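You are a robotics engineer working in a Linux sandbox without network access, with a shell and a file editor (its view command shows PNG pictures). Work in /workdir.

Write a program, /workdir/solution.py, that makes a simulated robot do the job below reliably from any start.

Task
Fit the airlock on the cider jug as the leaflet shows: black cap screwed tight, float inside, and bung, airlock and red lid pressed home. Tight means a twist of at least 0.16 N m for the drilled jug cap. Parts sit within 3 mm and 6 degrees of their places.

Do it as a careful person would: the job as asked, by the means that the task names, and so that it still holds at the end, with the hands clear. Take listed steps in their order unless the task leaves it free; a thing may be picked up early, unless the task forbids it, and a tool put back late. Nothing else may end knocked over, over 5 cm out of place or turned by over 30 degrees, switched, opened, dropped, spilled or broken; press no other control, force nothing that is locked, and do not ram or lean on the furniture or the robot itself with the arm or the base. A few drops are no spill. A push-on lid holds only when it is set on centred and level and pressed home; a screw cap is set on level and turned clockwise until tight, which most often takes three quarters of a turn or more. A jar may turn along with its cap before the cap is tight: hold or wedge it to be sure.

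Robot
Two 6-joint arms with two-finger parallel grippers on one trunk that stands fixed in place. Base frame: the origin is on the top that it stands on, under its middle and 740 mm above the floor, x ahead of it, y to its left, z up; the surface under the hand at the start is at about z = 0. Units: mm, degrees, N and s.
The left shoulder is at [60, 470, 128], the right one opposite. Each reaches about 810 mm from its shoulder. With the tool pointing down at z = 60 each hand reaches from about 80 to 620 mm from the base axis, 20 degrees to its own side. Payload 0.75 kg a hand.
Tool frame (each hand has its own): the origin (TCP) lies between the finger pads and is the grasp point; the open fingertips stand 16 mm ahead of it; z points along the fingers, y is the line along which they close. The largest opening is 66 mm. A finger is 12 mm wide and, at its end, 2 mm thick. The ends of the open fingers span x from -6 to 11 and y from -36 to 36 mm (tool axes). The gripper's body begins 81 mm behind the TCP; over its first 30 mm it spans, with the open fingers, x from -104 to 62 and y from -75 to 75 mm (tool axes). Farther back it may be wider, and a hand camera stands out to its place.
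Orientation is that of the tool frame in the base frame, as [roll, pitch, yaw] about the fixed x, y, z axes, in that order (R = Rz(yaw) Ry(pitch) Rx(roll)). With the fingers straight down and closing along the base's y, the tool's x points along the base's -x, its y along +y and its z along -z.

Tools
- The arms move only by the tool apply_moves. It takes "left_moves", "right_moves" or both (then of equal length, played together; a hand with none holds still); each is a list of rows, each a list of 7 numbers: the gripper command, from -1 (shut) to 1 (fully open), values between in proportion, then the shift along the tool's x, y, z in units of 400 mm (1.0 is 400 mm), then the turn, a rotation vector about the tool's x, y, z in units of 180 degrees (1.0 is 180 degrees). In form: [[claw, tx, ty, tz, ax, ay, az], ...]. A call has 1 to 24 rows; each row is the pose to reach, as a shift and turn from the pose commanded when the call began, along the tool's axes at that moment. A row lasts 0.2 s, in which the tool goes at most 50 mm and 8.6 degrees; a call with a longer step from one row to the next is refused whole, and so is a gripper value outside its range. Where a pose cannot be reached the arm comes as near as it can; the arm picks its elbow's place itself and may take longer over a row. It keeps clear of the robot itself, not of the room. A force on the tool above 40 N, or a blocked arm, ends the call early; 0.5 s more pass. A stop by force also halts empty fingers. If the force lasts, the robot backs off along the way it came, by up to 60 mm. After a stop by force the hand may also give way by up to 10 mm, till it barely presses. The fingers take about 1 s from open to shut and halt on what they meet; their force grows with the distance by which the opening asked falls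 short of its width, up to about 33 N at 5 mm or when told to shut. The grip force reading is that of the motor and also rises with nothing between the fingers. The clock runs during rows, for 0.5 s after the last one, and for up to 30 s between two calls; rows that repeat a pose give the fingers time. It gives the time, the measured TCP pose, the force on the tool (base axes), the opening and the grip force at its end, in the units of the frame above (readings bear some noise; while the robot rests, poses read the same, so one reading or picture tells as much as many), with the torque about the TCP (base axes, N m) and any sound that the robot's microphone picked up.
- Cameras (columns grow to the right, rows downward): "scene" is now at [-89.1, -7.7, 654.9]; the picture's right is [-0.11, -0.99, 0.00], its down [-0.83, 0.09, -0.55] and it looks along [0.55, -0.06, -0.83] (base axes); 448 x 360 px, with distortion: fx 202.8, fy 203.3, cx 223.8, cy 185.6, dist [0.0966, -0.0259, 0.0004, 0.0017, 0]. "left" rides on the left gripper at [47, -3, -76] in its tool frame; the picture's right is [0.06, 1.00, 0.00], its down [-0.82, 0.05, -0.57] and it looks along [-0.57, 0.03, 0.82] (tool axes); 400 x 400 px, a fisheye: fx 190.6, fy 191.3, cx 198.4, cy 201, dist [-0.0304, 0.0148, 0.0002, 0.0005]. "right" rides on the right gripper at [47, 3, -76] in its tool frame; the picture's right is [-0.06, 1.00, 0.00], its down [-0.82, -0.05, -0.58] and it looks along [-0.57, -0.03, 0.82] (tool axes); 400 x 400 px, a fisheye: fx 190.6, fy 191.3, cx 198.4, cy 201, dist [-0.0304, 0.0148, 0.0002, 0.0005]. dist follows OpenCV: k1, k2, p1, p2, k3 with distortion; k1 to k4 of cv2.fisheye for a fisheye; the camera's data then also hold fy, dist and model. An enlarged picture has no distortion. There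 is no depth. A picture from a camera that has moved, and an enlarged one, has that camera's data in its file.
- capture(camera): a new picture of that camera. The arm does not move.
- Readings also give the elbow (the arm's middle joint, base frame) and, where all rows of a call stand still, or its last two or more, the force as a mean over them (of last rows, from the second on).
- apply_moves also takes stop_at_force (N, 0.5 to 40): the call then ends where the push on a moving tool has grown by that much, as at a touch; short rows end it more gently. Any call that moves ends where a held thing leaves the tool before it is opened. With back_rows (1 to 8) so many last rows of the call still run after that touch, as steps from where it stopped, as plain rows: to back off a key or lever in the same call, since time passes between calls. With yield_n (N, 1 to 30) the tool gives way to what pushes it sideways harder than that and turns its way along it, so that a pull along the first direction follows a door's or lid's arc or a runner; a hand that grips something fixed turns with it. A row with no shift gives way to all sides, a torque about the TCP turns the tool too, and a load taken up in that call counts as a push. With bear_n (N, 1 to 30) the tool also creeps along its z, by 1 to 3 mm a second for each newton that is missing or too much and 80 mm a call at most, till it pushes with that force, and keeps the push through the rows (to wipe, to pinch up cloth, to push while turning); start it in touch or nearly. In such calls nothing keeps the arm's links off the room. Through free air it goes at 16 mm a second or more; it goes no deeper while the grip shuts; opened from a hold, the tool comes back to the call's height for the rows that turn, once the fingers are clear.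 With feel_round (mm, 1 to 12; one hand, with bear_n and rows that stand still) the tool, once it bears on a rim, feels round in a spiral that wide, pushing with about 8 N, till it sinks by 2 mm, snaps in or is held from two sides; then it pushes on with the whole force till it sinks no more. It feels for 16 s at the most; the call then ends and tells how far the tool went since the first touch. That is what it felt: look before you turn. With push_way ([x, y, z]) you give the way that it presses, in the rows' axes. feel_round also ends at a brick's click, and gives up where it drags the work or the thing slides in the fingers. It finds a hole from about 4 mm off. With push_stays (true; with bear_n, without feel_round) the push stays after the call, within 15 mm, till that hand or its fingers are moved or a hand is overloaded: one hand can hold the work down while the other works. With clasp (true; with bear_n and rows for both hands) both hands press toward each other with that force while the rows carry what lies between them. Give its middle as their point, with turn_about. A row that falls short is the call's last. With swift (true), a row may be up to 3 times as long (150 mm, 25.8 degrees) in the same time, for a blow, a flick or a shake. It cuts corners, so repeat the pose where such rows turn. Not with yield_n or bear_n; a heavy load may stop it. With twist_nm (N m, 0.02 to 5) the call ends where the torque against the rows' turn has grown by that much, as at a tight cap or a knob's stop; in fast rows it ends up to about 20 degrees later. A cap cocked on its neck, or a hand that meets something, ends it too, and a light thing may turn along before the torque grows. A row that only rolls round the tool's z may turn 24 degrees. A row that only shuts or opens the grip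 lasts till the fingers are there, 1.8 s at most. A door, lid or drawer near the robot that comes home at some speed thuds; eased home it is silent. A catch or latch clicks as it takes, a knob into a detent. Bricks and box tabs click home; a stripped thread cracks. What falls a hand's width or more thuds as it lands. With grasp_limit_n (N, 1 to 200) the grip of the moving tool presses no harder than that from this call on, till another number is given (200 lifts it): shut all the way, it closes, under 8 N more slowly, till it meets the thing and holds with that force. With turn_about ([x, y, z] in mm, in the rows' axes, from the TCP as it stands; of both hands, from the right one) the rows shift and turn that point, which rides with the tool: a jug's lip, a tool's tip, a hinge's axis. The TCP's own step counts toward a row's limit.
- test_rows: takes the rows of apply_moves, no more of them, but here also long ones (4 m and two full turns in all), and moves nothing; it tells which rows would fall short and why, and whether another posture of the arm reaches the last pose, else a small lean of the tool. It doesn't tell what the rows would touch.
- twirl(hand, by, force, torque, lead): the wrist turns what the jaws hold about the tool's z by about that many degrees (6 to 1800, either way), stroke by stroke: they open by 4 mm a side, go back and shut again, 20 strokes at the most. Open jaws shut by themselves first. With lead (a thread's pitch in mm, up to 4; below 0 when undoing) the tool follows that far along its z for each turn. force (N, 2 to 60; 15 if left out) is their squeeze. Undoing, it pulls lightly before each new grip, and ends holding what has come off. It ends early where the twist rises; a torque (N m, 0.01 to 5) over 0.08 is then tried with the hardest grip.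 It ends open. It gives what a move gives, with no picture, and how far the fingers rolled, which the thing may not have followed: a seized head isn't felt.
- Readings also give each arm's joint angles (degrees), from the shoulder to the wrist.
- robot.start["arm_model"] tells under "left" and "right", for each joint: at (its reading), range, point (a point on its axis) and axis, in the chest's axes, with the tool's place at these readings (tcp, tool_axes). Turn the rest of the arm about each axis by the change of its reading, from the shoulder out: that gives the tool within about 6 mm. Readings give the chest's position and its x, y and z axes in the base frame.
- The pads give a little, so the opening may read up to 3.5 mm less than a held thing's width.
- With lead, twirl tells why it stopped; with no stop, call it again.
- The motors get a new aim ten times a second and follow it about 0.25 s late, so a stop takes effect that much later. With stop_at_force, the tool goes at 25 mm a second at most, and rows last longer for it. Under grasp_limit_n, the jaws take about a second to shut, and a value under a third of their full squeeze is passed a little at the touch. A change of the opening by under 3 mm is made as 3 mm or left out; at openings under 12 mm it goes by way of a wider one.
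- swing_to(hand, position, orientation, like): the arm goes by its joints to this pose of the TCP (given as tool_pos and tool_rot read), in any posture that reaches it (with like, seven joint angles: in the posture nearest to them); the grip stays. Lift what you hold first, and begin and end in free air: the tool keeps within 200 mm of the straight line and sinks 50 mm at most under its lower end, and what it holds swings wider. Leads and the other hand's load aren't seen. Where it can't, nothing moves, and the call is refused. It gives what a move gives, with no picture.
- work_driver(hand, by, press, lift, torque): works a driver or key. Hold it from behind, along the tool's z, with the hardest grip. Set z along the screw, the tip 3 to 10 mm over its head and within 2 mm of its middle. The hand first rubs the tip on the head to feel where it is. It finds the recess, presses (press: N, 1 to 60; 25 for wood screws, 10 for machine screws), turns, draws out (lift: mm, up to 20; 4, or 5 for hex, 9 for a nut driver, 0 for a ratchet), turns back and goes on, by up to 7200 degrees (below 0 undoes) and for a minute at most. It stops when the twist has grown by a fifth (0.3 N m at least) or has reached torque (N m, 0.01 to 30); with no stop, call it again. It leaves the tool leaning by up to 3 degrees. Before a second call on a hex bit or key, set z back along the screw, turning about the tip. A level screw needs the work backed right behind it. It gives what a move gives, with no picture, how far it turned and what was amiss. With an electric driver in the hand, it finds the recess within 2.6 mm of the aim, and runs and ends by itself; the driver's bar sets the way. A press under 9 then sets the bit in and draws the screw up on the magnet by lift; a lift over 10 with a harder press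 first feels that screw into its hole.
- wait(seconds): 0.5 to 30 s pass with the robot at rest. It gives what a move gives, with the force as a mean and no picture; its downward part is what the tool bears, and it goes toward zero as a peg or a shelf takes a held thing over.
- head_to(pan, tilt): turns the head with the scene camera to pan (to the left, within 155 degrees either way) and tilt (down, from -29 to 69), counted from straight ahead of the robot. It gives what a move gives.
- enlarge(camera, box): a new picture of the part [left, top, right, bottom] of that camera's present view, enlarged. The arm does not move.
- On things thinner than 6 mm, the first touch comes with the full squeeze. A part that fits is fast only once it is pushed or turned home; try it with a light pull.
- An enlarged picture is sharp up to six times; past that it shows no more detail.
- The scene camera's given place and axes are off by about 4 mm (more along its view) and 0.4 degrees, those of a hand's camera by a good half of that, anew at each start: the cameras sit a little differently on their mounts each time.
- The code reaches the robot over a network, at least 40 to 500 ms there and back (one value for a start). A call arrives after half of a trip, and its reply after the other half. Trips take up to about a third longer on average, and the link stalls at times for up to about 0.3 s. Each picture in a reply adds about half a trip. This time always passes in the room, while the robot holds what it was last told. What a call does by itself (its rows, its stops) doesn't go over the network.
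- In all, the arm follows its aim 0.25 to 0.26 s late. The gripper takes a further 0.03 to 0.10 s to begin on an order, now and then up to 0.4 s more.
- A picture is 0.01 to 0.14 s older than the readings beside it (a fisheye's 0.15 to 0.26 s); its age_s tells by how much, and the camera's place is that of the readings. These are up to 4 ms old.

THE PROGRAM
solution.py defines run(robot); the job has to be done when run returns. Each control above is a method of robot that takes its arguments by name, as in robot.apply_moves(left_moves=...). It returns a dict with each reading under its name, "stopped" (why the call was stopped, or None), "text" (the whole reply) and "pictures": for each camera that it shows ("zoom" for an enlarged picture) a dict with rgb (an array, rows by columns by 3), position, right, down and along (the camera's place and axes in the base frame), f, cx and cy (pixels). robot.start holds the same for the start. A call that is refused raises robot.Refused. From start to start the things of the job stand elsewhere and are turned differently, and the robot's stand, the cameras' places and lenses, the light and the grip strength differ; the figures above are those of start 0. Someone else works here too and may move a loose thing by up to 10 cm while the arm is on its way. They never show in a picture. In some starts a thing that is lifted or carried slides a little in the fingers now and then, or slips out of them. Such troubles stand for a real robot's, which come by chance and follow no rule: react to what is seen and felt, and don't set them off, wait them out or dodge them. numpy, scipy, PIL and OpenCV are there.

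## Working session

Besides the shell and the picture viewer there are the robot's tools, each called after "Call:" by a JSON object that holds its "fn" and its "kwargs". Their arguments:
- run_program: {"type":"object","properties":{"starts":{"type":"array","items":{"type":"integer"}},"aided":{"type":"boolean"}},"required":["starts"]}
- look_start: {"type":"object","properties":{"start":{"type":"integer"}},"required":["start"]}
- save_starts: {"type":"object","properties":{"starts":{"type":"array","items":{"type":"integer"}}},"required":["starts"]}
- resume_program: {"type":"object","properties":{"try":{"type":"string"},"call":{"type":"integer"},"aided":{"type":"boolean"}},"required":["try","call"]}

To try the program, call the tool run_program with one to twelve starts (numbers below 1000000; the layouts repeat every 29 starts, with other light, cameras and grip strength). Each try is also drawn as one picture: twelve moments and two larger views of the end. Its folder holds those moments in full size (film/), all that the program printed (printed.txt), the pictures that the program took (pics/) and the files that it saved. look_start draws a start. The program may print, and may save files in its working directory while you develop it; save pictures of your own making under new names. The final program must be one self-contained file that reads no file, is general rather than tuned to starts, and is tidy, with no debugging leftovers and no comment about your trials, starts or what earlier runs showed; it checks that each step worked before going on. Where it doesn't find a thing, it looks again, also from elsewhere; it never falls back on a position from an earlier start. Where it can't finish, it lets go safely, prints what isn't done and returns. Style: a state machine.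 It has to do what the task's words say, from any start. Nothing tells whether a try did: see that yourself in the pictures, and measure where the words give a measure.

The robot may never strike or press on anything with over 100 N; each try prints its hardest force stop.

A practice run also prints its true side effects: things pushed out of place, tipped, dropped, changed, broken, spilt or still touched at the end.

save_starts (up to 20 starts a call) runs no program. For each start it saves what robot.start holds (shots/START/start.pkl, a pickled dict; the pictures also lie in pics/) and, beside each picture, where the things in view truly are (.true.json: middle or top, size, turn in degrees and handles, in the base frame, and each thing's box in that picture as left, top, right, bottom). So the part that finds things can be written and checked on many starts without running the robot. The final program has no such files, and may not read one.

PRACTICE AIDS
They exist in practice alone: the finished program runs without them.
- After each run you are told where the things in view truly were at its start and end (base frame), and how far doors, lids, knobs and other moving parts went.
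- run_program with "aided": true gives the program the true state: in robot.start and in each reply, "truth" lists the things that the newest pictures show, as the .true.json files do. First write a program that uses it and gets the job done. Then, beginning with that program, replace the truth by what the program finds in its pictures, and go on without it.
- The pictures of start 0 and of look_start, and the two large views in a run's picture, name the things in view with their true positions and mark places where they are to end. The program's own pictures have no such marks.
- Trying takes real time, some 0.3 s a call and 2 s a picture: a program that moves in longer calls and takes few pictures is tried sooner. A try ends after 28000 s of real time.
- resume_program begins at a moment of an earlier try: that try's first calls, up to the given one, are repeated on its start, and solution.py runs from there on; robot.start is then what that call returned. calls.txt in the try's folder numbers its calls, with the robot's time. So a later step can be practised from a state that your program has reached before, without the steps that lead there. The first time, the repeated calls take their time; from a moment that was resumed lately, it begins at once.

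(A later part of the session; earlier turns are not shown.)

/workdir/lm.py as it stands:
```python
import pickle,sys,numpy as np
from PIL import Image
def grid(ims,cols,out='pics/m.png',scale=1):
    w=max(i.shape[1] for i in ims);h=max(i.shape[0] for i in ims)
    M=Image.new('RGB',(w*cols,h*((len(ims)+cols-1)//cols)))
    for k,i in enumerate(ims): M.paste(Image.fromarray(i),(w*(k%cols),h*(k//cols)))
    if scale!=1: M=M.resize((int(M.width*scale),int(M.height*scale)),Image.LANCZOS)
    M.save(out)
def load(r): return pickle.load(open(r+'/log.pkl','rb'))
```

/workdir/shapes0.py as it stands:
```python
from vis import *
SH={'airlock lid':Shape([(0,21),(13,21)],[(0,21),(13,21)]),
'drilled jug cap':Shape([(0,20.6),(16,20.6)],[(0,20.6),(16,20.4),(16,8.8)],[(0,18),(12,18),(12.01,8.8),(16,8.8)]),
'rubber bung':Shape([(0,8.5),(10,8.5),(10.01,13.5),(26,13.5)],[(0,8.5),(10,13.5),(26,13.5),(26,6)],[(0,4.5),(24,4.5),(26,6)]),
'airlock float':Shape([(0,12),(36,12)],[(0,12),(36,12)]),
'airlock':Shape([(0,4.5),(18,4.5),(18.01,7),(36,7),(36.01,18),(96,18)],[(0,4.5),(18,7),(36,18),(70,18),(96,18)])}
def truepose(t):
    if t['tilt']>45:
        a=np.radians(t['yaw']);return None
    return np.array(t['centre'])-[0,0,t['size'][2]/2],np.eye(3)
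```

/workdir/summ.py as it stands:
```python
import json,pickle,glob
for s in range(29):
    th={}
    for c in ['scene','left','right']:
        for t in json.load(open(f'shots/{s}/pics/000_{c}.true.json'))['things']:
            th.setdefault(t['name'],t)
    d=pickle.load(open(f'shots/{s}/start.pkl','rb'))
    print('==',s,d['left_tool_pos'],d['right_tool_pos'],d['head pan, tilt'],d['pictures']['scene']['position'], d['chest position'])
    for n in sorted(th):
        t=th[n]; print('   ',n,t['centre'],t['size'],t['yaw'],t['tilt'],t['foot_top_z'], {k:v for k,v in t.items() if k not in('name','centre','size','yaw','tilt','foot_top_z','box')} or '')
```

View /workdir/start0/pics/000_scene.png

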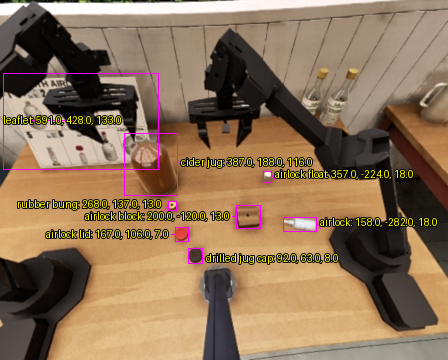

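```bash
cd /workdir && python3 summ.py | cut -c1-260; ls runs; ls runs/007_start1 runs/007_start1/pics | head -80
```

```text
== 0 [290.6, 202.9, 329.2] [284.4, -47.0, 294.8] [-6.2, 56.3] [-89.1  -7.7 654.9] [-0.0, -0.0, 127.9]
    airlock [158.0, -282.0, 18.0] [36.0, 36.0, 96.0] 76.0 90 [0.0, 36.0] 
    airlock block [200.0, -120.0, 13.0] [70.0, 70.0, 26.0] -90.0 0 [0.0, 26.0] 
    airlock float [357.0, -224.0, 18.0] [24.0, 24.0, 36.0] 42.0 0 [0.0, 36.0] 
    airlock lid [167.0, 106.0, 7.0] [42.0, 42.0, 13.0] 0.0 0 [0.0, 13.0] 
    cider jug [387.0, 188.0, 116.0] [126.0, 126.0, 232.0] 100.0 0 [0.0, 232.0] 
    drilled jug cap [92.0, 63.0, 8.0] [42.0, 42.0, 16.0] -71.0 0 [0.0, 16.0] 
    leaflet [591.0, 428.0, 133.0] [420.0, 193.0, 265.0] -91.0 0 [0.0, 265.0] 
    rubber bung [268.0, 137.0, 13.0] [27.0, 27.0, 26.0] -5.0 0 [0.0, 26.0] 
== 1 [284.5, 211.5, 294.8] [300.4, -469.6, 323.7] [-0.3, 56.5] [-8.870e+01 -3.000e-01  6.547e+02] [-0.0, -0.0, 128.0]
    airlock [243.0, -36.0, 18.0] [36.0, 36.0, 96.0] -72.0 90 [0.0, 36.0] 
    airlock block [200.0, -220.0, 13.0] [70.0, 70.0, 26.0] -90.0 0 [0.0, 26.0] 
    airlock float [349.0, -230.0, 18.0] [24.0, 24.0, 36.0] 119.0 0 [0.0, 36.0] 
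    airlock lid [293.0, -358.0, 7.0] [42.0, 42.0, 13.0] -168.0 0 [0.0, 13.0] 
    cider jug [323.0, 226.0, 116.0] [126.0, 126.0, 232.0] -66.0 0 [0.0, 232.0] 
    drilled jug cap [332.0, -29.0, 8.0] [42.0, 42.0, 16.0] -14.0 0 [0.0, 16.0] 
    leaflet [554.0, 332.0, 133.0] [420.0, 193.0, 265.0] -83.0 0 [0.0, 265.0] 
    rubber bung [129.0, -106.0, 13.0] [27.0, 27.0, 26.0] -95.0 0 [0.0, 26.0] 
    scrumpy bottle [640.0, -550.0, 125.0] [68.0, 68.0, 250.0] -76.0 0 [0.0, 250.0] 
== 2 [259.3, 128.9, 294.4] [300.1, -471.0, 324.1] [-7.5, 64.4] [-98.6  -8.1 645.5] [-0.2, 0.1, 128.1]
    airlock [391.0, -50.0, 18.0] [36.0, 36.0, 96.0] 152.0 90 [0.0, 36.0] 
    airlock block [250.0, -170.0, 13.0] [70.0, 70.0, 26.0] -90.0 0 [0.0, 26.0] 
    airlock float [383.0, -295.0, 18.0] [24.0, 24.0, 36.0] 93.0 0 [0.0, 36.0] 
    airlock lid [344.0, -128.0, 7.0] [42.0, 42.0, 13.0] 171.0 0 [0.0, 13.0] 
    cider jug [227.0, 29.0, 116.0] [126.0, 126.0, 232.0] -30.0 0 [0.0, 232.0] 
    drilled jug cap [313.0, 171.0, 8.0] [42.0, 42.0, 16.0] -130.0 0 [0.0, 16.0] 
    leaflet [583.0, 254.0, 133.0] [420.0, 193.0, 265.0] -88.0 0 [0.0, 265.0] 
    rubber bung [242.0, 161.0, 13.0] [27.0, 27.0, 26.0] -126.0 0 [0.0, 26.0] 
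== 3 [291.3, 301.6, 295.7] [300.4, -470.2, 324.3] [-0.9, 53.0] [-85.   -1.2 659.2] [-0.2, -0.0, 128.2]
    airlock [142.0, -1.0, 18.0] [36.0, 36.0, 96.0] 180.0 90 [0.0, 36.0] 
    airlock float [198.0, 63.0, 18.0] [24.0, 24.0, 36.0] -62.0 0 [0.0, 36.0] 
    airlock lid [415.0, -277.0, 7.0] [42.0, 42.0, 13.0] -111.0 0 [0.0, 13.0] 
    cider jug [460.0, 28.0, 116.0] [126.0, 126.0, 232.0] -165.0 0 [0.0, 232.0] 
    drilled jug cap [272.0, 374.0, 8.0] [42.0, 42.0, 16.0] -114.0 0 [0.0, 16.0] 
    leaflet [603.0, 442.0, 133.0] [420.0, 193.0, 265.0] -98.0 0 [0.0, 265.0] 
    rubber bung [160.0, 127.0, 13.0] [27.0, 27.0, 26.0] 56.0 0 [0.0, 26.0] 
    scrumpy bottle [670.0, -550.0, 125.0] [68.0, 68.0, 250.0] -101.0 0 [0.0, 250.0] 
== 4 [284.5, 50.1, 293.4] [258.1, -129.4, 294.8] [-4.1, 51.3] [-83.6  -5.5 661.4] [-0.0, 0.1, 127.9]
    airlock [249.0, 6.0, 18.0] [36.0, 36.0, 96.0] -149.0 90 [0.0, 36.0] 
    airlock block [250.0, -170.0, 13.0] [70.0, 70.0, 26.0] -90.0 0 [0.0, 26.0] 
    airlock float [219.0, -400.0, 18.0] [24.0, 24.0, 36.0] 158.0 0 [0.0, 36.0] 
    airlock lid [344.0, -305.0, 7.0] [42.0, 42.0, 13.0] -74.0 0 [0.0, 13.0] 
    cider jug [441.0, -160.0, 116.0] [126.0, 126.0, 232.0] -167.0 0 [0.0, 232.0] 
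    drilled jug cap [433.0, 55.0, 8.0] [42.0, 42.0, 16.0] 30.0 0 [0.0, 16.0] 
    rubber bung [182.0, 294.0, 13.0] [27.0, 27.0, 26.0] 81.0 0 [0.0, 26.0] 
== 5 [396.7, 469.9, 288.9] [307.3, -284.3, 296.0] [-7.2, 54.4] [-87.1  -9.2 657.4] [0.0, 0.1, 128.1]
    airlock [334.0, -287.0, 18.0] [36.0, 36.0, 96.0] 87.0 90 [0.0, 36.0] 
    airlock block [250.0, -270.0, 13.0] [70.0, 70.0, 26.0] -90.0 0 [0.0, 26.0] 
    airlock float [386.0, -265.0, 18.0] [24.0, 24.0, 36.0] 150.0 0 [0.0, 36.0] 
    airlock lid [457.0, -298.0, 7.0] [42.0, 42.0, 13.0] -6.0 0 [0.0, 13.0] 
    cider jug [330.0, -114.0, 116.0] [126.0, 126.0, 232.0] -161.0 0 [0.0, 232.0] 
    drilled jug cap [301.0, 79.0, 8.0] [42.0, 42.0, 16.0] -154.0 0 [0.0, 16.0] 
    leaflet [647.0, 232.0, 133.0] [420.0, 193.0, 265.0] -91.0 0 [0.0, 265.0] 
    rubber bung [447.0, 92.0, 13.0] [27.0, 27.0, 26.0] -125.0 0 [0.0, 26.0] 
== 6 [289.0, 204.2, 294.9] [300.1, -470.1, 324.1] [-1.3, 57.7] [-90.1  -1.6 653.2] [-0.1, -0.1, 127.9]
    airlock [92.0, -250.0, 18.0] [36.0, 36.0, 96.0] -145.0 90 [0.0, 36.0] 
    airlock block [250.0, -120.0, 13.0] [70.0, 70.0, 26.0] -90.0 0 [0.0, 26.0] 
    airlock float [163.0, 33.0, 18.0] [24.0, 24.0, 36.0] 67.0 0 [0.0, 36.0] 
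    airlock lid [357.0, -51.0, 7.0] [42.0, 42.0, 13.0] -104.0 0 [0.0, 13.0] 
    cider jug [359.0, 108.0, 116.0] [126.0, 126.0, 232.0] -147.0 0 [0.0, 232.0] 
    drilled jug cap [271.0, 317.0, 8.0] [42.0, 42.0, 16.0] -45.0 0 [0.0, 16.0] 
    leaflet [607.0, 446.0, 133.0] [420.0, 193.0, 265.0] -100.0 0 [0.0, 265.0] 
    rubber bung [336.0, 401.0, 13.0] [27.0, 27.0, 26.0] -17.0 0 [0.0, 26.0] 
    scrumpy bottle [670.0, -550.0, 125.0] [68.0, 68.0, 250.0] -101.0 0 [0.0, 250.0] 
== 7 [275.2, 315.9, 337.7] [300.4, -470.1, 324.2] [20.0, 50.8] [-87.7  26.3 662. ] [0.0, 0.2, 127.9]
    airlock [146.0, 138.0, 18.0] [36.0, 36.0, 96.0] -121.0 90 [0.0, 36.0] 
    airlock float [240.0, 97.0, 18.0] [24.0, 24.0, 36.0] -143.0 0 [0.0, 36.0] 
    airlock lid [144.0, 7.0, 7.0] [42.0, 42.0, 13.0] 67.0 0 [0.0, 13.0] 
    cider jug [363.0, 101.0, 116.0] [126.0, 126.0, 232.0] -25.0 0 [0.0, 232.0] 
    drilled jug cap [186.0, 290.0, 8.0] [42.0, 42.0, 16.0] 66.0 0 [0.0, 16.0] 
    leaflet [549.0, 419.0, 133.0] [420.0, 193.0, 265.0] -88.0 0 [0.0, 265.0] 
    rubber bung [106.0, 289.0, 13.0] [27.0, 27.0, 26.0] -78.0 0 [0.0, 26.0] 
    scrumpy bottle [670.0, -500.0, 125.0] [68.0, 68.0, 250.0] -101.0 0 [0.0, 250.0] 
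== 8 [279.3, 73.4, 293.6] [260.2, -124.9, 295.1] [-1.4, 58.2] [-90.6  -1.6 652.6] [0.2, 0.2, 127.8]
    airlock [168.0, 50.0, 18.0] [36.0, 36.0, 96.0] -134.0 90 [0.0, 36.0] 
    airlock block [200.0, -70.0, 13.0] [70.0, 70.0, 26.0] -90.0 0 [0.0, 26.0] 
    airlock float [127.0, -96.0, 18.0] [24.0, 24.0, 36.0] 36.0 0 [0.0, 36.0] 
    airlock lid [90.0, -228.0, 7.0] [42.0, 42.0, 13.0] -49.0 0 [0.0, 13.0] 
    cider jug [356.0, -164.0, 116.0] [126.0, 126.0, 232.0] 41.0 0 [0.0, 232.0] 
    drilled jug cap [262.0, 139.0, 8.0] [42.0, 42.0, 16.0] -102.0 0 [0.0, 16.0] 
    rubber bung [84.0, 175.0, 13.0] [27.0, 27.0, 26.0] 103.0 0 [0.0, 26.0] 
== 9 [266.7, 112.9, 294.0] [273.3, -90.3, 294.0] [-0.3, 59.7] [-9.240e+01 -4.000e-01  6.508e+02] [0.0, 0.1, 128.1]
    airlock [185.0, -335.0, 18.0] [36.0, 36.0, 96.0] -117.0 90 [0.0, 36.0] 
    airlock block [200.0, -170.0, 13.0] [70.0, 70.0, 26.0] -90.0 0 [0.0, 26.0] 
    airlock float [257.0, -94.0, 18.0] [24.0, 24.0, 36.0] -145.0 0 [0.0, 36.0] 
    airlock lid [78.0, -69.0, 7.0] [42.0, 42.0, 13.0] -7.0 0 [0.0, 13.0] 
    cider jug [296.0, 18.0, 116.0] [126.0, 126.0, 232.0] 78.0 0 [0.0, 232.0] 
    drilled jug cap [273.0, 351.0, 8.0] [42.0, 42.0, 16.0] 158.0 0 [0.0, 16.0] 
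    leaflet [567.0, 221.0, 133.0] [420.0, 193.0, 265.0] -79.0 0 [0.0, 265.0] 
    rubber bung [303.0, 128.0, 13.0] [27.0, 27.0, 26.0] 57.0 0 [0.0, 26.0] 
== 10 [302.8, 183.7, 294.7] [282.8, -55.9, 293.3] [-0.2, 57.6] [-9.000e+01 -2.000e-01  6.533e+02] [-0.0, -0.1, 128.1]
    airlock [492.0, -299.0, 18.0] [36.0, 36.0, 96.0] 58.0 90 [0.0, 36.0] 
    airlock block [250.0, -270.0, 13.0] [70.0, 70.0, 26.0] -90.0 0 [0.0, 26.0] 
    airlock float [105.0, -284.0, 18.0] [24.0, 24.0, 36.0] 46.0 0 [0.0, 36.0] 
    airlock lid [309.0, -138.0, 7.0] [42.0, 42.0, 13.0] 60.0 0 [0.0, 13.0] 
    cider jug [319.0, 154.0, 116.0] [126.0, 126.0, 232.0] 67.0 0 [0.0, 232.0] 
    drilled jug cap [125.0, 127.0, 8.0] [42.0, 42.0, 16.0] 148.0 0 [0.0, 16.0] 
    leaflet [582.0, 69.0, 133.0] [420.0, 193.0, 265.0] -83.0 0 [0.0, 265.0] 
    rubber bung [107.0, -43.0, 13.0] [27.0, 27.0, 26.0] 19.0 0 [0.0, 26.0] 
== 11 [262.4, 122.0, 294.1] [261.3, -123.5, 294.2] [-2.4, 57.8] [-90.   -2.8 652.9] [-0.0, 0.1, 128.1]
    airlock [159.0, 8.0, 18.0] [36.0, 36.0, 96.0] 37.0 90 [0.0, 36.0] 
    airlock block [250.0, -220.0, 13.0] [70.0, 70.0, 26.0] -90.0 0 [0.0, 26.0] 
    airlock float [318.0, -68.0, 18.0] [24.0, 24.0, 36.0] 141.0 0 [0.0, 36.0] 
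    airlock lid [277.0, -328.0, 7.0] [42.0, 42.0, 13.0] -97.0 0 [0.0, 13.0] 
    cider jug [430.0, 54.0, 116.0] [126.0, 126.0, 232.0] -19.0 0 [0.0, 232.0] 
    drilled jug cap [199.0, -136.0, 8.0] [42.0, 42.0, 16.0] -67.0 0 [0.0, 16.0] 
    leaflet [630.0, 199.0, 133.0] [420.0, 193.0, 265.0] -90.0 0 [0.0, 265.0] 
    rubber bung [60.0, 140.0, 13.0] [27.0, 27.0, 26.0] -144.0 0 [0.0, 26.0] 
== 12 [305.0, 179.4, 295.2] [300.7, -469.8, 324.2] [8.4, 58.9] [-92.1  10.  651.8] [-0.0, 0.1, 128.0]
    airlock [335.0, 85.0, 18.0] [36.0, 36.0, 96.0] 15.0 90 [0.0, 36.0] 
    airlock block [250.0, -170.0, 13.0] [70.0, 70.0, 26.0] -90.0 0 [0.0, 26.0] 
    airlock float [141.0, -211.0, 18.0] [24.0, 24.0, 36.0] -169.0 0 [0.0, 36.0] 
    airlock lid [264.0, -14.0, 7.0] [42.0, 42.0, 13.0] 46.0 0 [0.0, 13.0] 
    cider jug [425.0, -59.0, 116.0] [126.0, 126.0, 232.0] 136.0 0 [0.0, 232.0] 
    drilled jug cap [197.0, 253.0, 8.0] [42.0, 42.0, 16.0] -163.0 0 [0.0, 16.0] 
    leaflet [613.0, 340.0, 133.0] [420.0, 193.0, 265.0] -105.0 0 [0.0, 265.0] 
    rubber bung [105.0, -9.0, 13.0] [27.0, 27.0, 26.0] 160.0 0 [0.0, 26.0] 
== 13 [322.1, 441.0, 296.4] [300.3, -470.4, 324.1] [5.1, 54.1] [-86.5   6.6 657.9] [-0.0, -0.2, 128.1]
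    airlock [225.0, 69.0, 18.0] [36.0, 36.0, 96.0] -58.0 90 [0.0, 36.0] 
    airlock block [200.0, -170.0, 13.0] [70.0, 70.0, 26.0] -90.0 0 [0.0, 26.0] 
    airlock float [194.0, -53.0, 18.0] [24.0, 24.0, 36.0] -4.0 0 [0.0, 36.0] 
    airlock lid [289.0, -105.0, 7.0] [42.0, 42.0, 13.0] 5.0 0 [0.0, 13.0] 
    cider jug [374.0, 158.0, 116.0] [126.0, 126.0, 232.0] 145.0 0 [0.0, 232.0] 
    drilled jug cap [148.0, 185.0, 8.0] [42.0, 42.0, 16.0] 124.0 0 [0.0, 16.0] 
    leaflet [610.0, 319.0, 133.0] [420.0, 193.0, 265.0] -90.0 0 [0.0, 265.0] 
    rubber bung [241.0, 210.0, 13.0] [27.0, 27.0, 26.0] 82.0 0 [0.0, 26.0] 
    scrumpy bottle [640.0, -500.0, 125.0] [68.0, 68.0, 250.0] -76.0 0 [0.0, 250.0] 
== 14 [258.0, 130.8, 294.3] [279.1, -71.8, 293.5] [15.4, 49.6] [-84.6  20.8 663.7] [0.0, 0.1, 127.9]
    airlock [408.0, -47.0, 18.0] [36.0, 36.0, 96.0] 67.0 90 [0.0, 36.0] 
    airlock block [250.0, -220.0, 13.0] [70.0, 70.0, 26.0] -90.0 0 [0.0, 26.0] 
    airlock float [234.0, -110.0, 18.0] [24.0, 24.0, 36.0] 131.0 0 [0.0, 36.0] 
    airlock lid [415.0, -169.0, 7.0] [42.0, 42.0, 13.0] 29.0 0 [0.0, 13.0] 
    cider jug [369.0, 113.0, 116.0] [126.0, 126.0, 232.0] 3.0 0 [0.0, 232.0] 
    drilled jug cap [264.0, -45.0, 8.0] [42.0, 42.0, 16.0] -157.0 0 [0.0, 16.0] 
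    leaflet [605.0, 146.0, 133.0] [420.0, 193.0, 265.0] -85.0 0 [0.0, 265.0] 
    rubber bung [265.0, 218.0, 13.0] [27.0, 27.0, 26.0] -130.0 0 [0.0, 26.0] 
== 15 [310.9, 281.2, 295.5] [300.2, -470.1, 324.1] [11.5, 53.4] [-87.   14.9 658.6] [0.0, -0.2, 128.0]
    airlock [271.0, -46.0, 18.0] [36.0, 36.0, 96.0] -3.0 90 [0.0, 36.0] 
    airlock float [246.0, -280.0, 18.0] [24.0, 24.0, 36.0] 152.0 0 [0.0, 36.0] 
    airlock lid [517.0, -68.0, 7.0] [42.0, 42.0, 13.0] -93.0 0 [0.0, 13.0] 
    cider jug [247.0, 96.0, 116.0] [126.0, 126.0, 232.0] -18.0 0 [0.0, 232.0] 
    drilled jug cap [88.0, 212.0, 8.0] [42.0, 42.0, 16.0] -139.0 0 [0.0, 16.0] 
    leaflet [540.0, 263.0, 133.0] [420.0, 193.0, 265.0] -95.0 0 [0.0, 265.0] 
    rubber bung [355.0, 268.0, 13.0] [27.0, 27.0, 26.0] 16.0 0 [0.0, 26.0] 
    scrumpy bottle [670.0, -550.0, 125.0] [68.0, 68.0, 250.0] -101.0 0 [0.0, 250.0] 
== 16 [254.0, 386.9, 371.1] [299.9, -470.5, 323.8] [4.2, 62.9] [-96.4   4.6 647.2] [0.1, -0.0, 128.0]
    airlock [68.0, 144.0, 18.0] [36.0, 36.0, 96.0] 4.0 90 [0.0, 36.0] 
    airlock float [232.0, -262.0, 18.0] [24.0, 24.0, 36.0] 177.0 0 [0.0, 36.0] 
    airlock lid [202.0, -11.0, 7.0] [42.0, 42.0, 13.0] -10.0 0 [0.0, 13.0] 
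    cider jug [321.0, 67.0, 116.0] [126.0, 126.0, 232.0] 168.0 0 [0.0, 232.0] 
    drilled jug cap [138.0, 290.0, 8.0] [42.0, 42.0, 16.0] -71.0 0 [0.0, 16.0] 
    leaflet [482.0, 425.0, 133.0] [420.0, 193.0, 265.0] -78.0 0 [0.0, 265.0] 
    rubber bung [292.0, 326.0, 13.0] [27.0, 27.0, 26.0] 108.0 0 [0.0, 26.0] 
    scrumpy bottle [570.0, -550.0, 125.0] [68.0, 68.0, 250.0] -101.0 0 [0.0, 250.0] 
== 17 [300.4, 188.4, 294.8] [279.1, -71.6, 293.8] [15.7, 57.0] [-92.   19.2 654.1] [-0.0, -0.0, 128.0]
    airlock [309.0, -172.0, 18.0] [36.0, 36.0, 96.0] 78.0 90 [0.0, 36.0] 
    airlock block [250.0, -20.0, 13.0] [70.0, 70.0, 26.0] -90.0 0 [0.0, 26.0] 
    airlock float [227.0, -181.0, 18.0] [24.0, 24.0, 36.0] -100.0 0 [0.0, 36.0] 
    airlock lid [390.0, -149.0, 7.0] [42.0, 42.0, 13.0] -115.0 0 [0.0, 13.0] 
    cider jug [369.0, 131.0, 116.0] [126.0, 126.0, 232.0] 117.0 0 [0.0, 232.0] 
    drilled jug cap [181.0, 173.0, 8.0] [42.0, 42.0, 16.0] -69.0 0 [0.0, 16.0] 
    rubber bung [352.0, 408.0, 13.0] [27.0, 27.0, 26.0] 47.0 0 [0.0, 26.0] 
== 18 [300.3, 471.1, 323.9] [277.7, -349.4, 351.8] [-17.5, 60.7] [-96.6 -20.  649.7] [-0.0, -0.0, 128.0]
    airlock [219.0, -382.0, 18.0] [36.0, 36.0, 96.0] -135.0 90 [0.0, 36.0] 
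    airlock block [200.0, -220.0, 13.0] [70.0, 70.0, 26.0] -90.0 0 [0.0, 26.0] 
    airlock float [227.0, 43.0, 18.0] [24.0, 24.0, 36.0] 54.0 0 [0.0, 36.0] 
    airlock lid [159.0, -98.0, 7.0] [42.0, 42.0, 13.0] -120.0 0 [0.0, 13.0] 
    cider jug [339.0, -64.0, 116.0] [126.0, 126.0, 232.0] -104.0 0 [0.0, 232.0] 
    drilled jug cap [116.0, 5.0, 8.0] [42.0, 42.0, 16.0] -7.0 0 [0.0, 16.0] 
    leaflet [507.0, 390.0, 133.0] [420.0, 193.0, 265.0] -92.0 0 [0.0, 265.0] 
    rubber bung [152.0, 143.0, 13.0] [27.0, 27.0, 26.0] 98.0 0 [0.0, 26.0] 
== 19 [274.2, 91.4, 294.0] [304.2, -180.3, 294.3] [2.3, 53.3] [-85.4   3.  658.9] [0.1, -0.0, 128.0]
    airlock [91.0, -137.0, 18.0] [36.0, 36.0, 96.0] -133.0 90 [0.0, 36.0] 
    airlock block [250.0, -220.0, 13.0] [70.0, 70.0, 26.0] -90.0 0 [0.0, 26.0] 
    airlock float [186.0, -153.0, 18.0] [24.0, 24.0, 36.0] -146.0 0 [0.0, 36.0] 
    airlock lid [345.0, -231.0, 7.0] [42.0, 42.0, 13.0] -61.0 0 [0.0, 13.0] 
    cider jug [325.0, -22.0, 116.0] [126.0, 126.0, 232.0] 15.0 0 [0.0, 232.0] 
    drilled jug cap [149.0, 95.0, 8.0] [42.0, 42.0, 16.0] 154.0 0 [0.0, 16.0] 
    leaflet [556.0, 165.0, 133.0] [420.0, 193.0, 265.0] -89.0 0 [0.0, 265.0] 
    rubber bung [330.0, 281.0, 13.0] [27.0, 27.0, 26.0] -140.0 0 [0.0, 26.0] 
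== 20 [297.0, 451.9, 296.4] [300.2, -469.5, 323.8] [-9.9, 66.6] [-101.7  -10.2  643.3] [-0.1, -0.0, 128.1]
    airlock [105.0, 61.0, 18.0] [36.0, 36.0, 96.0] 82.0 90 [0.0, 36.0] 
    airlock block [200.0, -170.0, 13.0] [70.0, 70.0, 26.0] -90.0 0 [0.0, 26.0] 
    airlock float [184.0, -352.0, 18.0] [24.0, 24.0, 36.0] -57.0 0 [0.0, 36.0] 
    airlock lid [50.0, -103.0, 7.0] [42.0, 42.0, 13.0] 172.0 0 [0.0, 13.0] 
    cider jug [261.0, 58.0, 116.0] [126.0, 126.0, 232.0] 6.0 0 [0.0, 232.0] 
    drilled jug cap [70.0, 214.0, 8.0] [42.0, 42.0, 16.0] 126.0 0 [0.0, 16.0] 
    leaflet [548.0, 186.0, 133.0] [420.0, 193.0, 265.0] -83.0 0 [0.0, 265.0] 
    rubber bung [282.0, 196.0, 13.0] [27.0, 27.0, 26.0] 11.0 0 [0.0, 26.0] 
    scrumpy bottle [640.0, -500.0, 125.0] [68.0, 68.0, 250.0] -76.0 0 [0.0, 250.0] 
== 21 [296.2, 194.3, 315.4] [282.1, -58.4, 293.3] [2.3, 53.4] [-85.7   3.  658.6] [0.0, -0.0, 127.9]
    airlock [277.0, -109.0, 18.0] [36.0, 36.0, 96.0] -99.0 90 [0.0, 36.0] 
    airlock block [250.0, -220.0, 13.0] [70.0, 70.0, 26.0] -90.0 0 [0.0, 26.0] 
    airlock float [355.0, -54.0, 18.0] [24.0, 24.0, 36.0] 4.0 0 [0.0, 36.0] 
    airlock lid [348.0, -181.0, 7.0] [42.0, 42.0, 13.0] 74.0 0 [0.0, 13.0] 
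    cider jug [386.0, 78.0, 116.0] [126.0, 126.0, 232.0] 16.0 0 [0.0, 232.0] 
    drilled jug cap [192.0, 76.0, 8.0] [42.0, 42.0, 16.0] -146.0 0 [0.0, 16.0] 
    leaflet [630.0, 162.0, 133.0] [420.0, 193.0, 265.0] -93.0 0 [0.0, 265.0] 
    rubber bung [193.0, 220.0, 13.0] [27.0, 27.0, 26.0] 93.0 0 [0.0, 26.0] 
== 22 [349.0, 460.5, 296.2] [300.3, -470.6, 324.0] [20.2, 57.5] [-94.2  24.2 653.5] [0.1, 0.1, 128.0]
    airlock [163.0, 26.0, 18.0] [36.0, 36.0, 96.0] 35.0 90 [0.0, 36.0] 
    airlock float [315.0, -172.0, 18.0] [24.0, 24.0, 36.0] 13.0 0 [0.0, 36.0] 
    airlock lid [93.0, -103.0, 7.0] [42.0, 42.0, 13.0] -61.0 0 [0.0, 13.0] 
    cider jug [333.0, 111.0, 116.0] [126.0, 126.0, 232.0] -84.0 0 [0.0, 232.0] 
    drilled jug cap [68.0, 182.0, 8.0] [42.0, 42.0, 16.0] -135.0 0 [0.0, 16.0] 
    leaflet [568.0, 376.0, 133.0] [420.0, 193.0, 265.0] -85.0 0 [0.0, 265.0] 
    rubber bung [415.0, 236.0, 13.0] [27.0, 27.0, 26.0] 51.0 0 [0.0, 26.0] 
    scrumpy bottle [620.0, -550.0, 125.0] [68.0, 68.0, 250.0] -101.0 0 [0.0, 250.0] 
== 23 [396.1, 468.7, 289.5] [288.4, -303.9, 296.1] [-25.9, 59.1] [-98.6 -29.9 651.5] [-0.1, 0.1, 128.2]
    airlock [399.0, 101.0, 18.0] [36.0, 36.0, 96.0] 97.0 90 [0.0, 36.0] 
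    airlock block [250.0, -220.0, 13.0] [70.0, 70.0, 26.0] -90.0 0 [0.0, 26.0] 
    airlock float [397.0, -134.0, 18.0] [24.0, 24.0, 36.0] -133.0 0 [0.0, 36.0] 
    airlock lid [217.0, 61.0, 7.0] [42.0, 42.0, 13.0] -1.0 0 [0.0, 13.0] 
    cider jug [377.0, -375.0, 116.0] [126.0, 126.0, 232.0] -166.0 0 [0.0, 232.0] 
    drilled jug cap [151.0, 149.0, 8.0] [42.0, 42.0, 16.0] -166.0 0 [0.0, 16.0] 
    leaflet [647.0, 274.0, 133.0] [420.0, 193.0, 265.0] -86.0 0 [0.0, 265.0] 
    rubber bung [340.0, -49.0, 13.0] [27.0, 27.0, 26.0] 180.0 0 [0.0, 26.0] 
== 24 [271.3, 100.4, 293.8] [310.2, -169.2, 294.4] [-3.0, 62.4] [-95.7  -3.4 647.6] [-0.0, -0.0, 128.1]
    airlock [357.0, -227.0, 18.0] [36.0, 36.0, 96.0] 111.0 90 [0.0, 36.0] 
    airlock block [150.0, -220.0, 13.0] [70.0, 70.0, 26.0] -90.0 0 [0.0, 26.0] 
    airlock float [305.0, -136.0, 18.0] [24.0, 24.0, 36.0] 115.0 0 [0.0, 36.0] 
    airlock lid [270.0, -282.0, 7.0] [42.0, 42.0, 13.0] 40.0 0 [0.0, 13.0] 
    cider jug [190.0, 18.0, 116.0] [126.0, 126.0, 232.0] 64.0 0 [0.0, 232.0] 
    drilled jug cap [327.0, 152.0, 8.0] [42.0, 42.0, 16.0] -52.0 0 [0.0, 16.0] 
    leaflet [531.0, 223.0, 133.0] [420.0, 193.0, 265.0] -82.0 0 [0.0, 265.0] 
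    rubber bung [100.0, 225.0, 13.0] [27.0, 27.0, 26.0] -127.0 0 [0.0, 26.0] 
== 25 [304.6, 287.5, 327.4] [300.5, -469.9, 324.1] [8.7, 62.0] [-95.8   9.8 648.2] [0.0, 0.1, 128.0]
    airlock [277.0, -355.0, 18.0] [36.0, 36.0, 96.0] -80.0 90 [0.0, 36.0] 
    airlock float [47.0, -95.0, 18.0] [24.0, 24.0, 36.0] 84.0 0 [0.0, 36.0] 
    airlock lid [114.0, -299.0, 7.0] [42.0, 42.0, 13.0] -121.0 0 [0.0, 13.0] 
    cider jug [246.0, 326.0, 116.0] [126.0, 126.0, 232.0] 127.0 0 [0.0, 232.0] 
    drilled jug cap [200.0, 142.0, 8.0] [42.0, 42.0, 16.0] -102.0 0 [0.0, 16.0] 
    leaflet [557.0, 361.0, 133.0] [420.0, 193.0, 265.0] -91.0 0 [0.0, 265.0] 
    rubber bung [321.0, 36.0, 13.0] [27.0, 27.0, 26.0] 63.0 0 [0.0, 26.0] 
    scrumpy bottle [590.0, -500.0, 125.0] [68.0, 68.0, 250.0] -76.0 0 [0.0, 250.0] 
== 26 [284.0, 52.7, 293.7] [340.4, -295.8, 295.0] [3.5, 60.7] [-93.7   4.1 649.6] [0.0, 0.0, 127.9]
    airlock [375.0, -145.0, 18.0] [36.0, 36.0, 96.0] 87.0 90 [0.0, 36.0] 
    airlock block [200.0, -270.0, 13.0] [70.0, 70.0, 26.0] -90.0 0 [0.0, 26.0] 
    airlock float [317.0, -51.0, 18.0] [24.0, 24.0, 36.0] 12.0 0 [0.0, 36.0] 
    airlock lid [364.0, -275.0, 7.0] [42.0, 42.0, 13.0] 124.0 0 [0.0, 13.0] 
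    cider jug [169.0, -128.0, 116.0] [126.0, 126.0, 232.0] -175.0 0 [0.0, 232.0] 
    drilled jug cap [221.0, 112.0, 8.0] [42.0, 42.0, 16.0] 109.0 0 [0.0, 16.0] 
    leaflet [572.0, 115.0, 133.0] [420.0, 193.0, 265.0] -80.0 0 [0.0, 265.0] 
    rubber bung [301.0, -103.0, 13.0] [27.0, 27.0, 26.0] 108.0 0 [0.0, 26.0] 
== 27 [275.1, 90.5, 294.0] [264.7, -114.8, 293.7] [-20.4, 53.8] [-90.6 -25.8 658.1] [-0.1, 0.0, 128.0]
    airlock [475.0, -230.0, 18.0] [36.0, 36.0, 96.0] 77.0 90 [0.0, 36.0] 
    airlock block [250.0, -220.0, 13.0] [70.0, 70.0, 26.0] -90.0 0 [0.0, 26.0] 
    airlock float [261.0, -304.0, 18.0] [24.0, 24.0, 36.0] 94.0 0 [0.0, 36.0] 
    airlock lid [56.0, -134.0, 7.0] [42.0, 42.0, 13.0] 69.0 0 [0.0, 13.0] 
    cider jug [332.0, -14.0, 116.0] [126.0, 126.0, 232.0] -162.0 0 [0.0, 232.0] 
    drilled jug cap [399.0, 133.0, 8.0] [42.0, 42.0, 16.0] 74.0 0 [0.0, 16.0] 
    leaflet [591.0, 222.0, 133.0] [420.0, 193.0, 265.0] -102.0 0 [0.0, 265.0] 
    rubber bung [122.0, 49.0, 13.0] [27.0, 27.0, 26.0] 29.0 0 [0.0, 26.0] 
== 28 [396.5, 468.8, 287.6] [276.9, -220.9, 295.4] [-12.8, 66.7] [-102.4  -13.   643.2] [-0.0, 0.1, 128.0]
    airlock [317.0, -299.0, 18.0] [36.0, 36.0, 96.0] 65.0 90 [0.0, 36.0] 
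    airlock block [150.0, -220.0, 13.0] [70.0, 70.0, 26.0] -90.0 0 [0.0, 26.0] 
    airlock float [-4.0, -252.0, 18.0] [24.0, 24.0, 36.0] 46.0 0 [0.0, 36.0] 
    airlock lid [284.0, -194.0, 7.0] [42.0, 42.0, 13.0] -106.0 0 [0.0, 13.0] 
    cider jug [261.0, -6.0, 116.0] [126.0, 126.0, 232.0] 84.0 0 [0.0, 232.0] 
    drilled jug cap [148.0, -64.0, 8.0] [42.0, 42.0, 16.0] -69.0 0 [0.0, 16.0] 
    leaflet [461.0, 305.0, 133.0] [420.0, 193.0, 265.0] -95.0 0 [0.0, 265.0] 
    rubber bung [289.0, 122.0, 13.0] [27.0, 27.0, 26.0] -156.0 0 [0.0, 26.0] 
002_start1
004_start5
005_start5
006_start5
007_start1
008_start0
008_start1
008_start18
008_start5
008_start7
008_start8
009_start1
009_start25
runs/007_start1:
calls.txt
errs.pkl
film
film.png
log.pkl
pics
printed.txt
solution.py

runs/007_start1/pics:
000_left.json
000_left.png
000_right.json
000_right.png
000_scene.json
000_scene.png
001_zoom.json
001_zoom.png
002_zoom.json
002_zoom.png
003_zoom.json
003_zoom.png
004_zoom.json
004_zoom.png
005_zoom.json
005_zoom.png
006_zoom.json
006_zoom.png
007_zoom.json
007_zoom.png
010_right.json
010_right.png
012_right.json
012_right.png
014_right.json
014_right.png
017_right.json
017_right.png
019_right.json
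019_right.png
022_right.json
022_right.png
024_right.json
024_right.png
027_right.json
027_right.png
029_right.json
029_right.png
032_right.json
032_right.png
034_right.json
034_right.png
037_right.json
037_right.png
039_right.json
039_right.png
042_right.json
042_right.png
044_right.json
044_right.png
047_right.json
047_right.png
049_right.json
049_right.png
051_right.json
051_right.png
054_right.json
054_right.png
056_right.json
056_right.png
059_right.json
059_right.png
061_right.json
061_right.png
064_right.json
064_right.png
066_right.json
066_right.png
068_right.json
```

```bash
cd /workdir && cat an5.py an7.py; python3 -c "
import pickle
s=pickle.load(open('shots/0/start.pkl','rb'))
print(s.keys());print(s['text']);print(s['arm_model']); print({k:(v if k!='rgb' else v.shape) for k,v in s['pictures']['right'].items()})"
```

```text
from lm import *
from vis import *
from scipy.optimize import least_squares
np.set_printoptions(precision=2,suppress=True,linewidth=200)
# corner points of each finger in each picture
obs=[]
for si,s in enumerate((0,1,5,8,7,18)):
    for l in load(f'runs/008_start{s}'):
        if l['tag']!='fingerz': continue
        side=l['side'];p=l['pic'];g=cv2.GaussianBlur(p['rgb'].astype(np.float32),(0,0),.7)[...,0]
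        g=cv2.resize(g,None,fx=4,fy=4,interpolation=cv2.INTER_CUBIC)
        thr=(np.median(g[100:300])+np.median(g[g<60]))/2
        m=(g<thr).astype(np.uint8)
        cs=[c[:,0]/4-.375 for c in cv2.findContours(m,cv2.RETR_EXTERNAL,cv2.CHAIN_APPROX_NONE)[0] if cv2.contourArea(c)>30000]
        pts=np.concatenate(cs)[::3];pts=pts[(pts.min(1)>3)&(pts[:,0]<396)&(pts[:,1]<300)]
        top=[min(pts[(pts[:,0]>185)==b],key=lambda u:u[1]) for b in (0,1)];pts=pts[np.minimum(*[np.hypot(*((pts-t)*[1.6,1]).T) for t in top])<90]
        obs.append((si,side,l['read'][side+'_opening'],p,np.array(l['read'][side+'_tool_pos']),rpy(l['read'][side+'_tool_rot']),pts))
def poly(g,sg,op):
    P=np.array([[g[0],g[1],-20],[g[2],g[3],16],[g[2],g[-2],16],[g[4],g[-2],16],[g[5],g[-1],-20]])
    P[:,1]=sg*(P[:,1]+op/2);return P
def dist(U,Q):
    d=[]
    for a,b in zip(Q,Q[1:]):
        t=np.clip((U-a)@(b-a)/((b-a)@(b-a)),0,1);d.append(np.linalg.norm(U-a-t[:,None]*(b-a),axis=1))
    return np.min(d,0)
def f(x,sel=None):
    r=[];S=[]
    for k,(si,side,op,p,t,R,pts) in enumerate(obs):
        m=x[6+6*si:12+6*si];cam=R.T@(p['position']-t)
        d=np.minimum(*[dist(pts,project(p,t+((poly(x,sg,op)-cam-m[:3])@rv(m[3:])+cam)@R.T)) for sg in(1,-1)])
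        S.append(d);r.append(d[sel[k]] if sel else d)
    if not sel: return S
    return np.r_[np.concatenate(r),(x[6:42].reshape(-1,6)/[2,2,2,.25,.25,.25]).ravel()*3]
x=np.r_[11,14,10.5,1.5,1,-12,np.zeros(37),2].astype(float)
for thr in (25,8,4,2):
    sel=[d<thr for d in f(x)]
    r=least_squares(f,x,args=(sel,),loss='soft_l1',f_scale=thr/5,max_nfev=60,x_scale="jac");x=r.x
    print(thr,x[:6],x[-2:],np.median(np.abs(r.fun)),np.mean([s.mean() for s in sel]))
print(x[6:42].reshape(-1,6))
ims=[]
for k in (20,22,0,2):
    si,side,op,p,t,R,pts=obs[k];m=x[6+6*si:12+6*si];cam=R.T@(p['position']-t)
    im=cv2.resize((255*(p['rgb']/255)**.6).astype(np.uint8),None,fx=2.4,fy=2.4)
    for sg in(1,-1):
        Q=project(p,t+((poly(x,sg,op)-cam-m[:3])@rv(m[3:])+cam)@R.T);cv2.polylines(im,[((Q+.5)*2.4).astype(np.int32)],False,(0,255,0))
    for u in pts: cv2.circle(im,tuple(((u+.5)*2.4).astype(int)),1,(255,0,0))
    ims.append(im[180:560])
grid(ims,2)
from calib import *
from shapes0 import *
L=load('runs/007_start1');T={t['name']:t for t in L[0]['truth']}
import json,glob
def items_for(n,sh):
    its=[]
    def tp(t):
        if n=='airlock':
            a=rv([0,0,t['yaw']])@[-1,0,0];return np.array(t['centre'])-48*a,frame(a)
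        return truepose(t)
    for l in L:
        if l['tag'] in('scene '+n,'prez '+n):
            v=View(l['pic']);o,R=tp(T[n]);z=sh.height/2
            its.append((v,shifted(v,sh,o,R,z,25),R,z,[3,3,3,.5,.5] if l['tag'][0]=='s' else [5,5,5,3,3]))
    t=[t for t in json.load(open('shots/5/pics/000_scene.true.json'))['things'] if t['name']==n][0]
    for f in sorted(glob.glob('runs/005_start5/pics/*zoom.json'))[6:]:
        p={k:np.array(v) if isinstance(v,list) else v for k,v in json.load(open(f)).items()};p['rgb']=np.array(Image.open(f[:-4]+'png').convert('RGB'))
        if np.linalg.norm(project(p,t['centre'])[0]-[224,179])<25:
            v=View(p);o,R=tp(t);its.append((v,shifted(v,sh,o,R,sh.height/2,25),R,sh.height/2,[3,3,3,.5,.5]))
    return its
M={'airlock lid':(lambda g:Shape([(0,g[0]),(g[1],g[0])],[(0,g[0]),(g[1],g[2])]),[21,13,21],[.1,.4,.5]),
'drilled jug cap':(lambda g:Shape([(0,g[0]),(g[1],g[0])],[(0,g[0]),(g[1],g[2]),(g[1],g[3])],[(0,18),(12,18),(12.01,g[3]),(16,g[3])]),[20.6,16,20.4,8.8],[.2,.3,.5,1]),
'rubber bung':(lambda g:Shape([(0,g[0]),(g[1],g[0]),(g[1]+.01,g[2]),(g[3],g[2])],[(0,g[0]),(g[1],g[2]),(g[3],g[2]),(g[3],g[4]),(g[5],g[6])],[(0,g[6]),(g[5],g[6]),(g[3],g[4])]),[8.5,10,13.5,26,6,24,4.3],[1,2,.1,.3,1,1,1]),
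'airlock float':(lambda g:Shape([(0,g[0]),(g[1],g[0])],[(0,g[0]),(g[1],g[2])]),[12,36,12],[.1,.3,.5]),
'airlock':(lambda g:Shape([(0,g[0]),(g[1],g[0]),(g[1]+.01,g[2]),(g[3],g[2]),(g[3]+.01,g[4]),(g[6],g[4])],[(0,g[0]),(g[1],g[2]),(g[3],g[4]),(g[5],g[4]),(g[6],g[4])]),[4.3,18,6.5,34,18,66,96],[1,2,1,2,.1,3,.3])}
ims=[]
for n,(mk,g0,gs) in M.items():
    print(n);g,its,X=fitdims(mk,g0,gs,items_for(n,mk(g0)),(6,5,3,2,1,1))
    if n in('airlock','rubber bung'): ims+=[draw(i[0],[i],2)[100:700,100:800] if i[0].w>400 else draw(i[0],[i],1.5) for i in its]
grid(ims,3,scale=.8)
dict_keys(['stopped', 'text', 'clock', 'left_tool_pos', 'left_tool_rot', 'left_wrist_force', 'left_wrist_torque', 'left_opening', 'left_finger_force', 'left_joint angles', 'left_elbow', 'right_tool_pos', 'right_tool_rot', 'right_wrist_force', 'right_wrist_torque', 'right_opening', 'right_finger_force', 'right_joint angles', 'right_elbow', 'chest position', 'chest axes', 'head pan, tilt', 'pictures', 'arm_model'])
clock: 0.0
left_tool_pos: [290.6, 202.9, 329.2]
left_tool_rot: [179.1, -0.7, 179.9]
left_wrist_force: [0.0, 0.1, -0.2]
left_wrist_torque: [-0.01, 0.0, -0.02]
left_opening: 66.0
left_finger_force: 0.0
left_joint angles: [49.2, 3.0, 0.0, 66.6, 0.0, 111.5, 49.0]
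left_elbow: [109.0, 412.9, 424.1]
right_tool_pos: [284.4, -47.0, 294.8]
right_tool_rot: [-179.3, -0.4, -179.6]
right_wrist_force: [0.0, -0.7, -0.9]
right_wrist_torque: [0.07, 0.0, -0.02]
right_opening: 66.0
right_finger_force: 0.0
right_joint angles: [62.1, 39.3, 0.0, 15.8, 0.1, 125.7, 61.6]
right_elbow: [170.0, -262.1, 323.1]
chest position: [-0.0, -0.0, 127.9]
chest axes: [[1.0, -0.0004, 0.0], [0.0004, 1.0, 0.0], [0.0, 0.0, 1.0]]
head pan, tilt: [-6.2, 56.3]
{'left': {'at': [49.2, 3.05, 0.0, 66.58, 0.0, 111.52, 49.04], 'range': [[-175.0, 175.0], [-104.0, 70.0], [0.0, 0.0], [2.0, 178.0], [-175.0, 175.0], [-105.0, 126.0], [-175.0, 175.0]], 'point': [[60.0, 470.0, -48.0], [60.0, 470.0, 0.0], [60.0, 470.0, 0.0], [109.3, 412.9, 296.4], [231.8, 271.0, 366.1], [293.0, 200.0, 400.9], [291.7, 201.6, 296.2]], 'axis': [[0.0, 0.0, -1.0], [0.757, 0.6534, 0.0], [0.0, 0.0, 0.0], [0.757, 0.6534, 0.0], [-0.6125, 0.7096, -0.3482], [0.757, 0.6534, -0.0001], [0.013, -0.015, 0.9998]], 'slides': [False, False, False, False, False, False, False], 'tcp': [290.5, 203.0, 201.2], 'tool_axes': [[-0.9999, 0.002, 0.0123], [0.0021, 0.9999, 0.015], [-0.0122, 0.015, -0.9998]]}, 'right': {'at': [62.06, 39.25, 0.0, 15.8, 0.05, 125.74, 61.64], 'range': [[-175.0, 175.0], [-104.0, 70.0], [0.0, 0.0], [2.0, 178.0], [-175.0, 175.0], [-105.0, 126.0], [-175.0, 175.0]], 'point': [[60.0, -470.0, -48.0], [60.0, -470.0, 0.0], [60.0, -470.0, 0.0], [170.6, -261.6, 194.7], [247.4, -116.7, 309.2], [285.8, -44.3, 366.5], [285.0, -45.6, 261.8]], 'axis': [[0.0, 0.0, 1.0], [-0.8834, 0.4686, 0.0], [0.0, 0.0, 0.0], [-0.8834, 0.4686, 0.0], [0.3841, 0.7241, 0.5729], [-0.8837, 0.4681, 0.0007], [-0.0071, -0.0119, -0.9999]], 'slides': [False, False, False, False, False, False, False], 'tcp': [284.4, -46.7, 166.8], 'tool_axes': [[-1.0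, -0.0069, 0.0064], [-0.007, 0.9999, -0.0118], [-0.0063, -0.0119, -0.9999]]}}
{'position': array([238. , -43.1, 370.7]), 'right': array([ 0.0531,  0.9985, -0.0137]), 'down': array([ 0.8202, -0.0358,  0.571 ]), 'along': array([ 0.5696, -0.0415, -0.8208]), 'f': 190.6, 'cx': 198.4, 'cy': 201.0, 'fy': 191.3, 'dist': array([-0.0304,  0.0148,  0.0002,  0.0005]), 'model': 'fisheye', 'age_s': 0.21, 'rgb': (400, 400, 3)}
```

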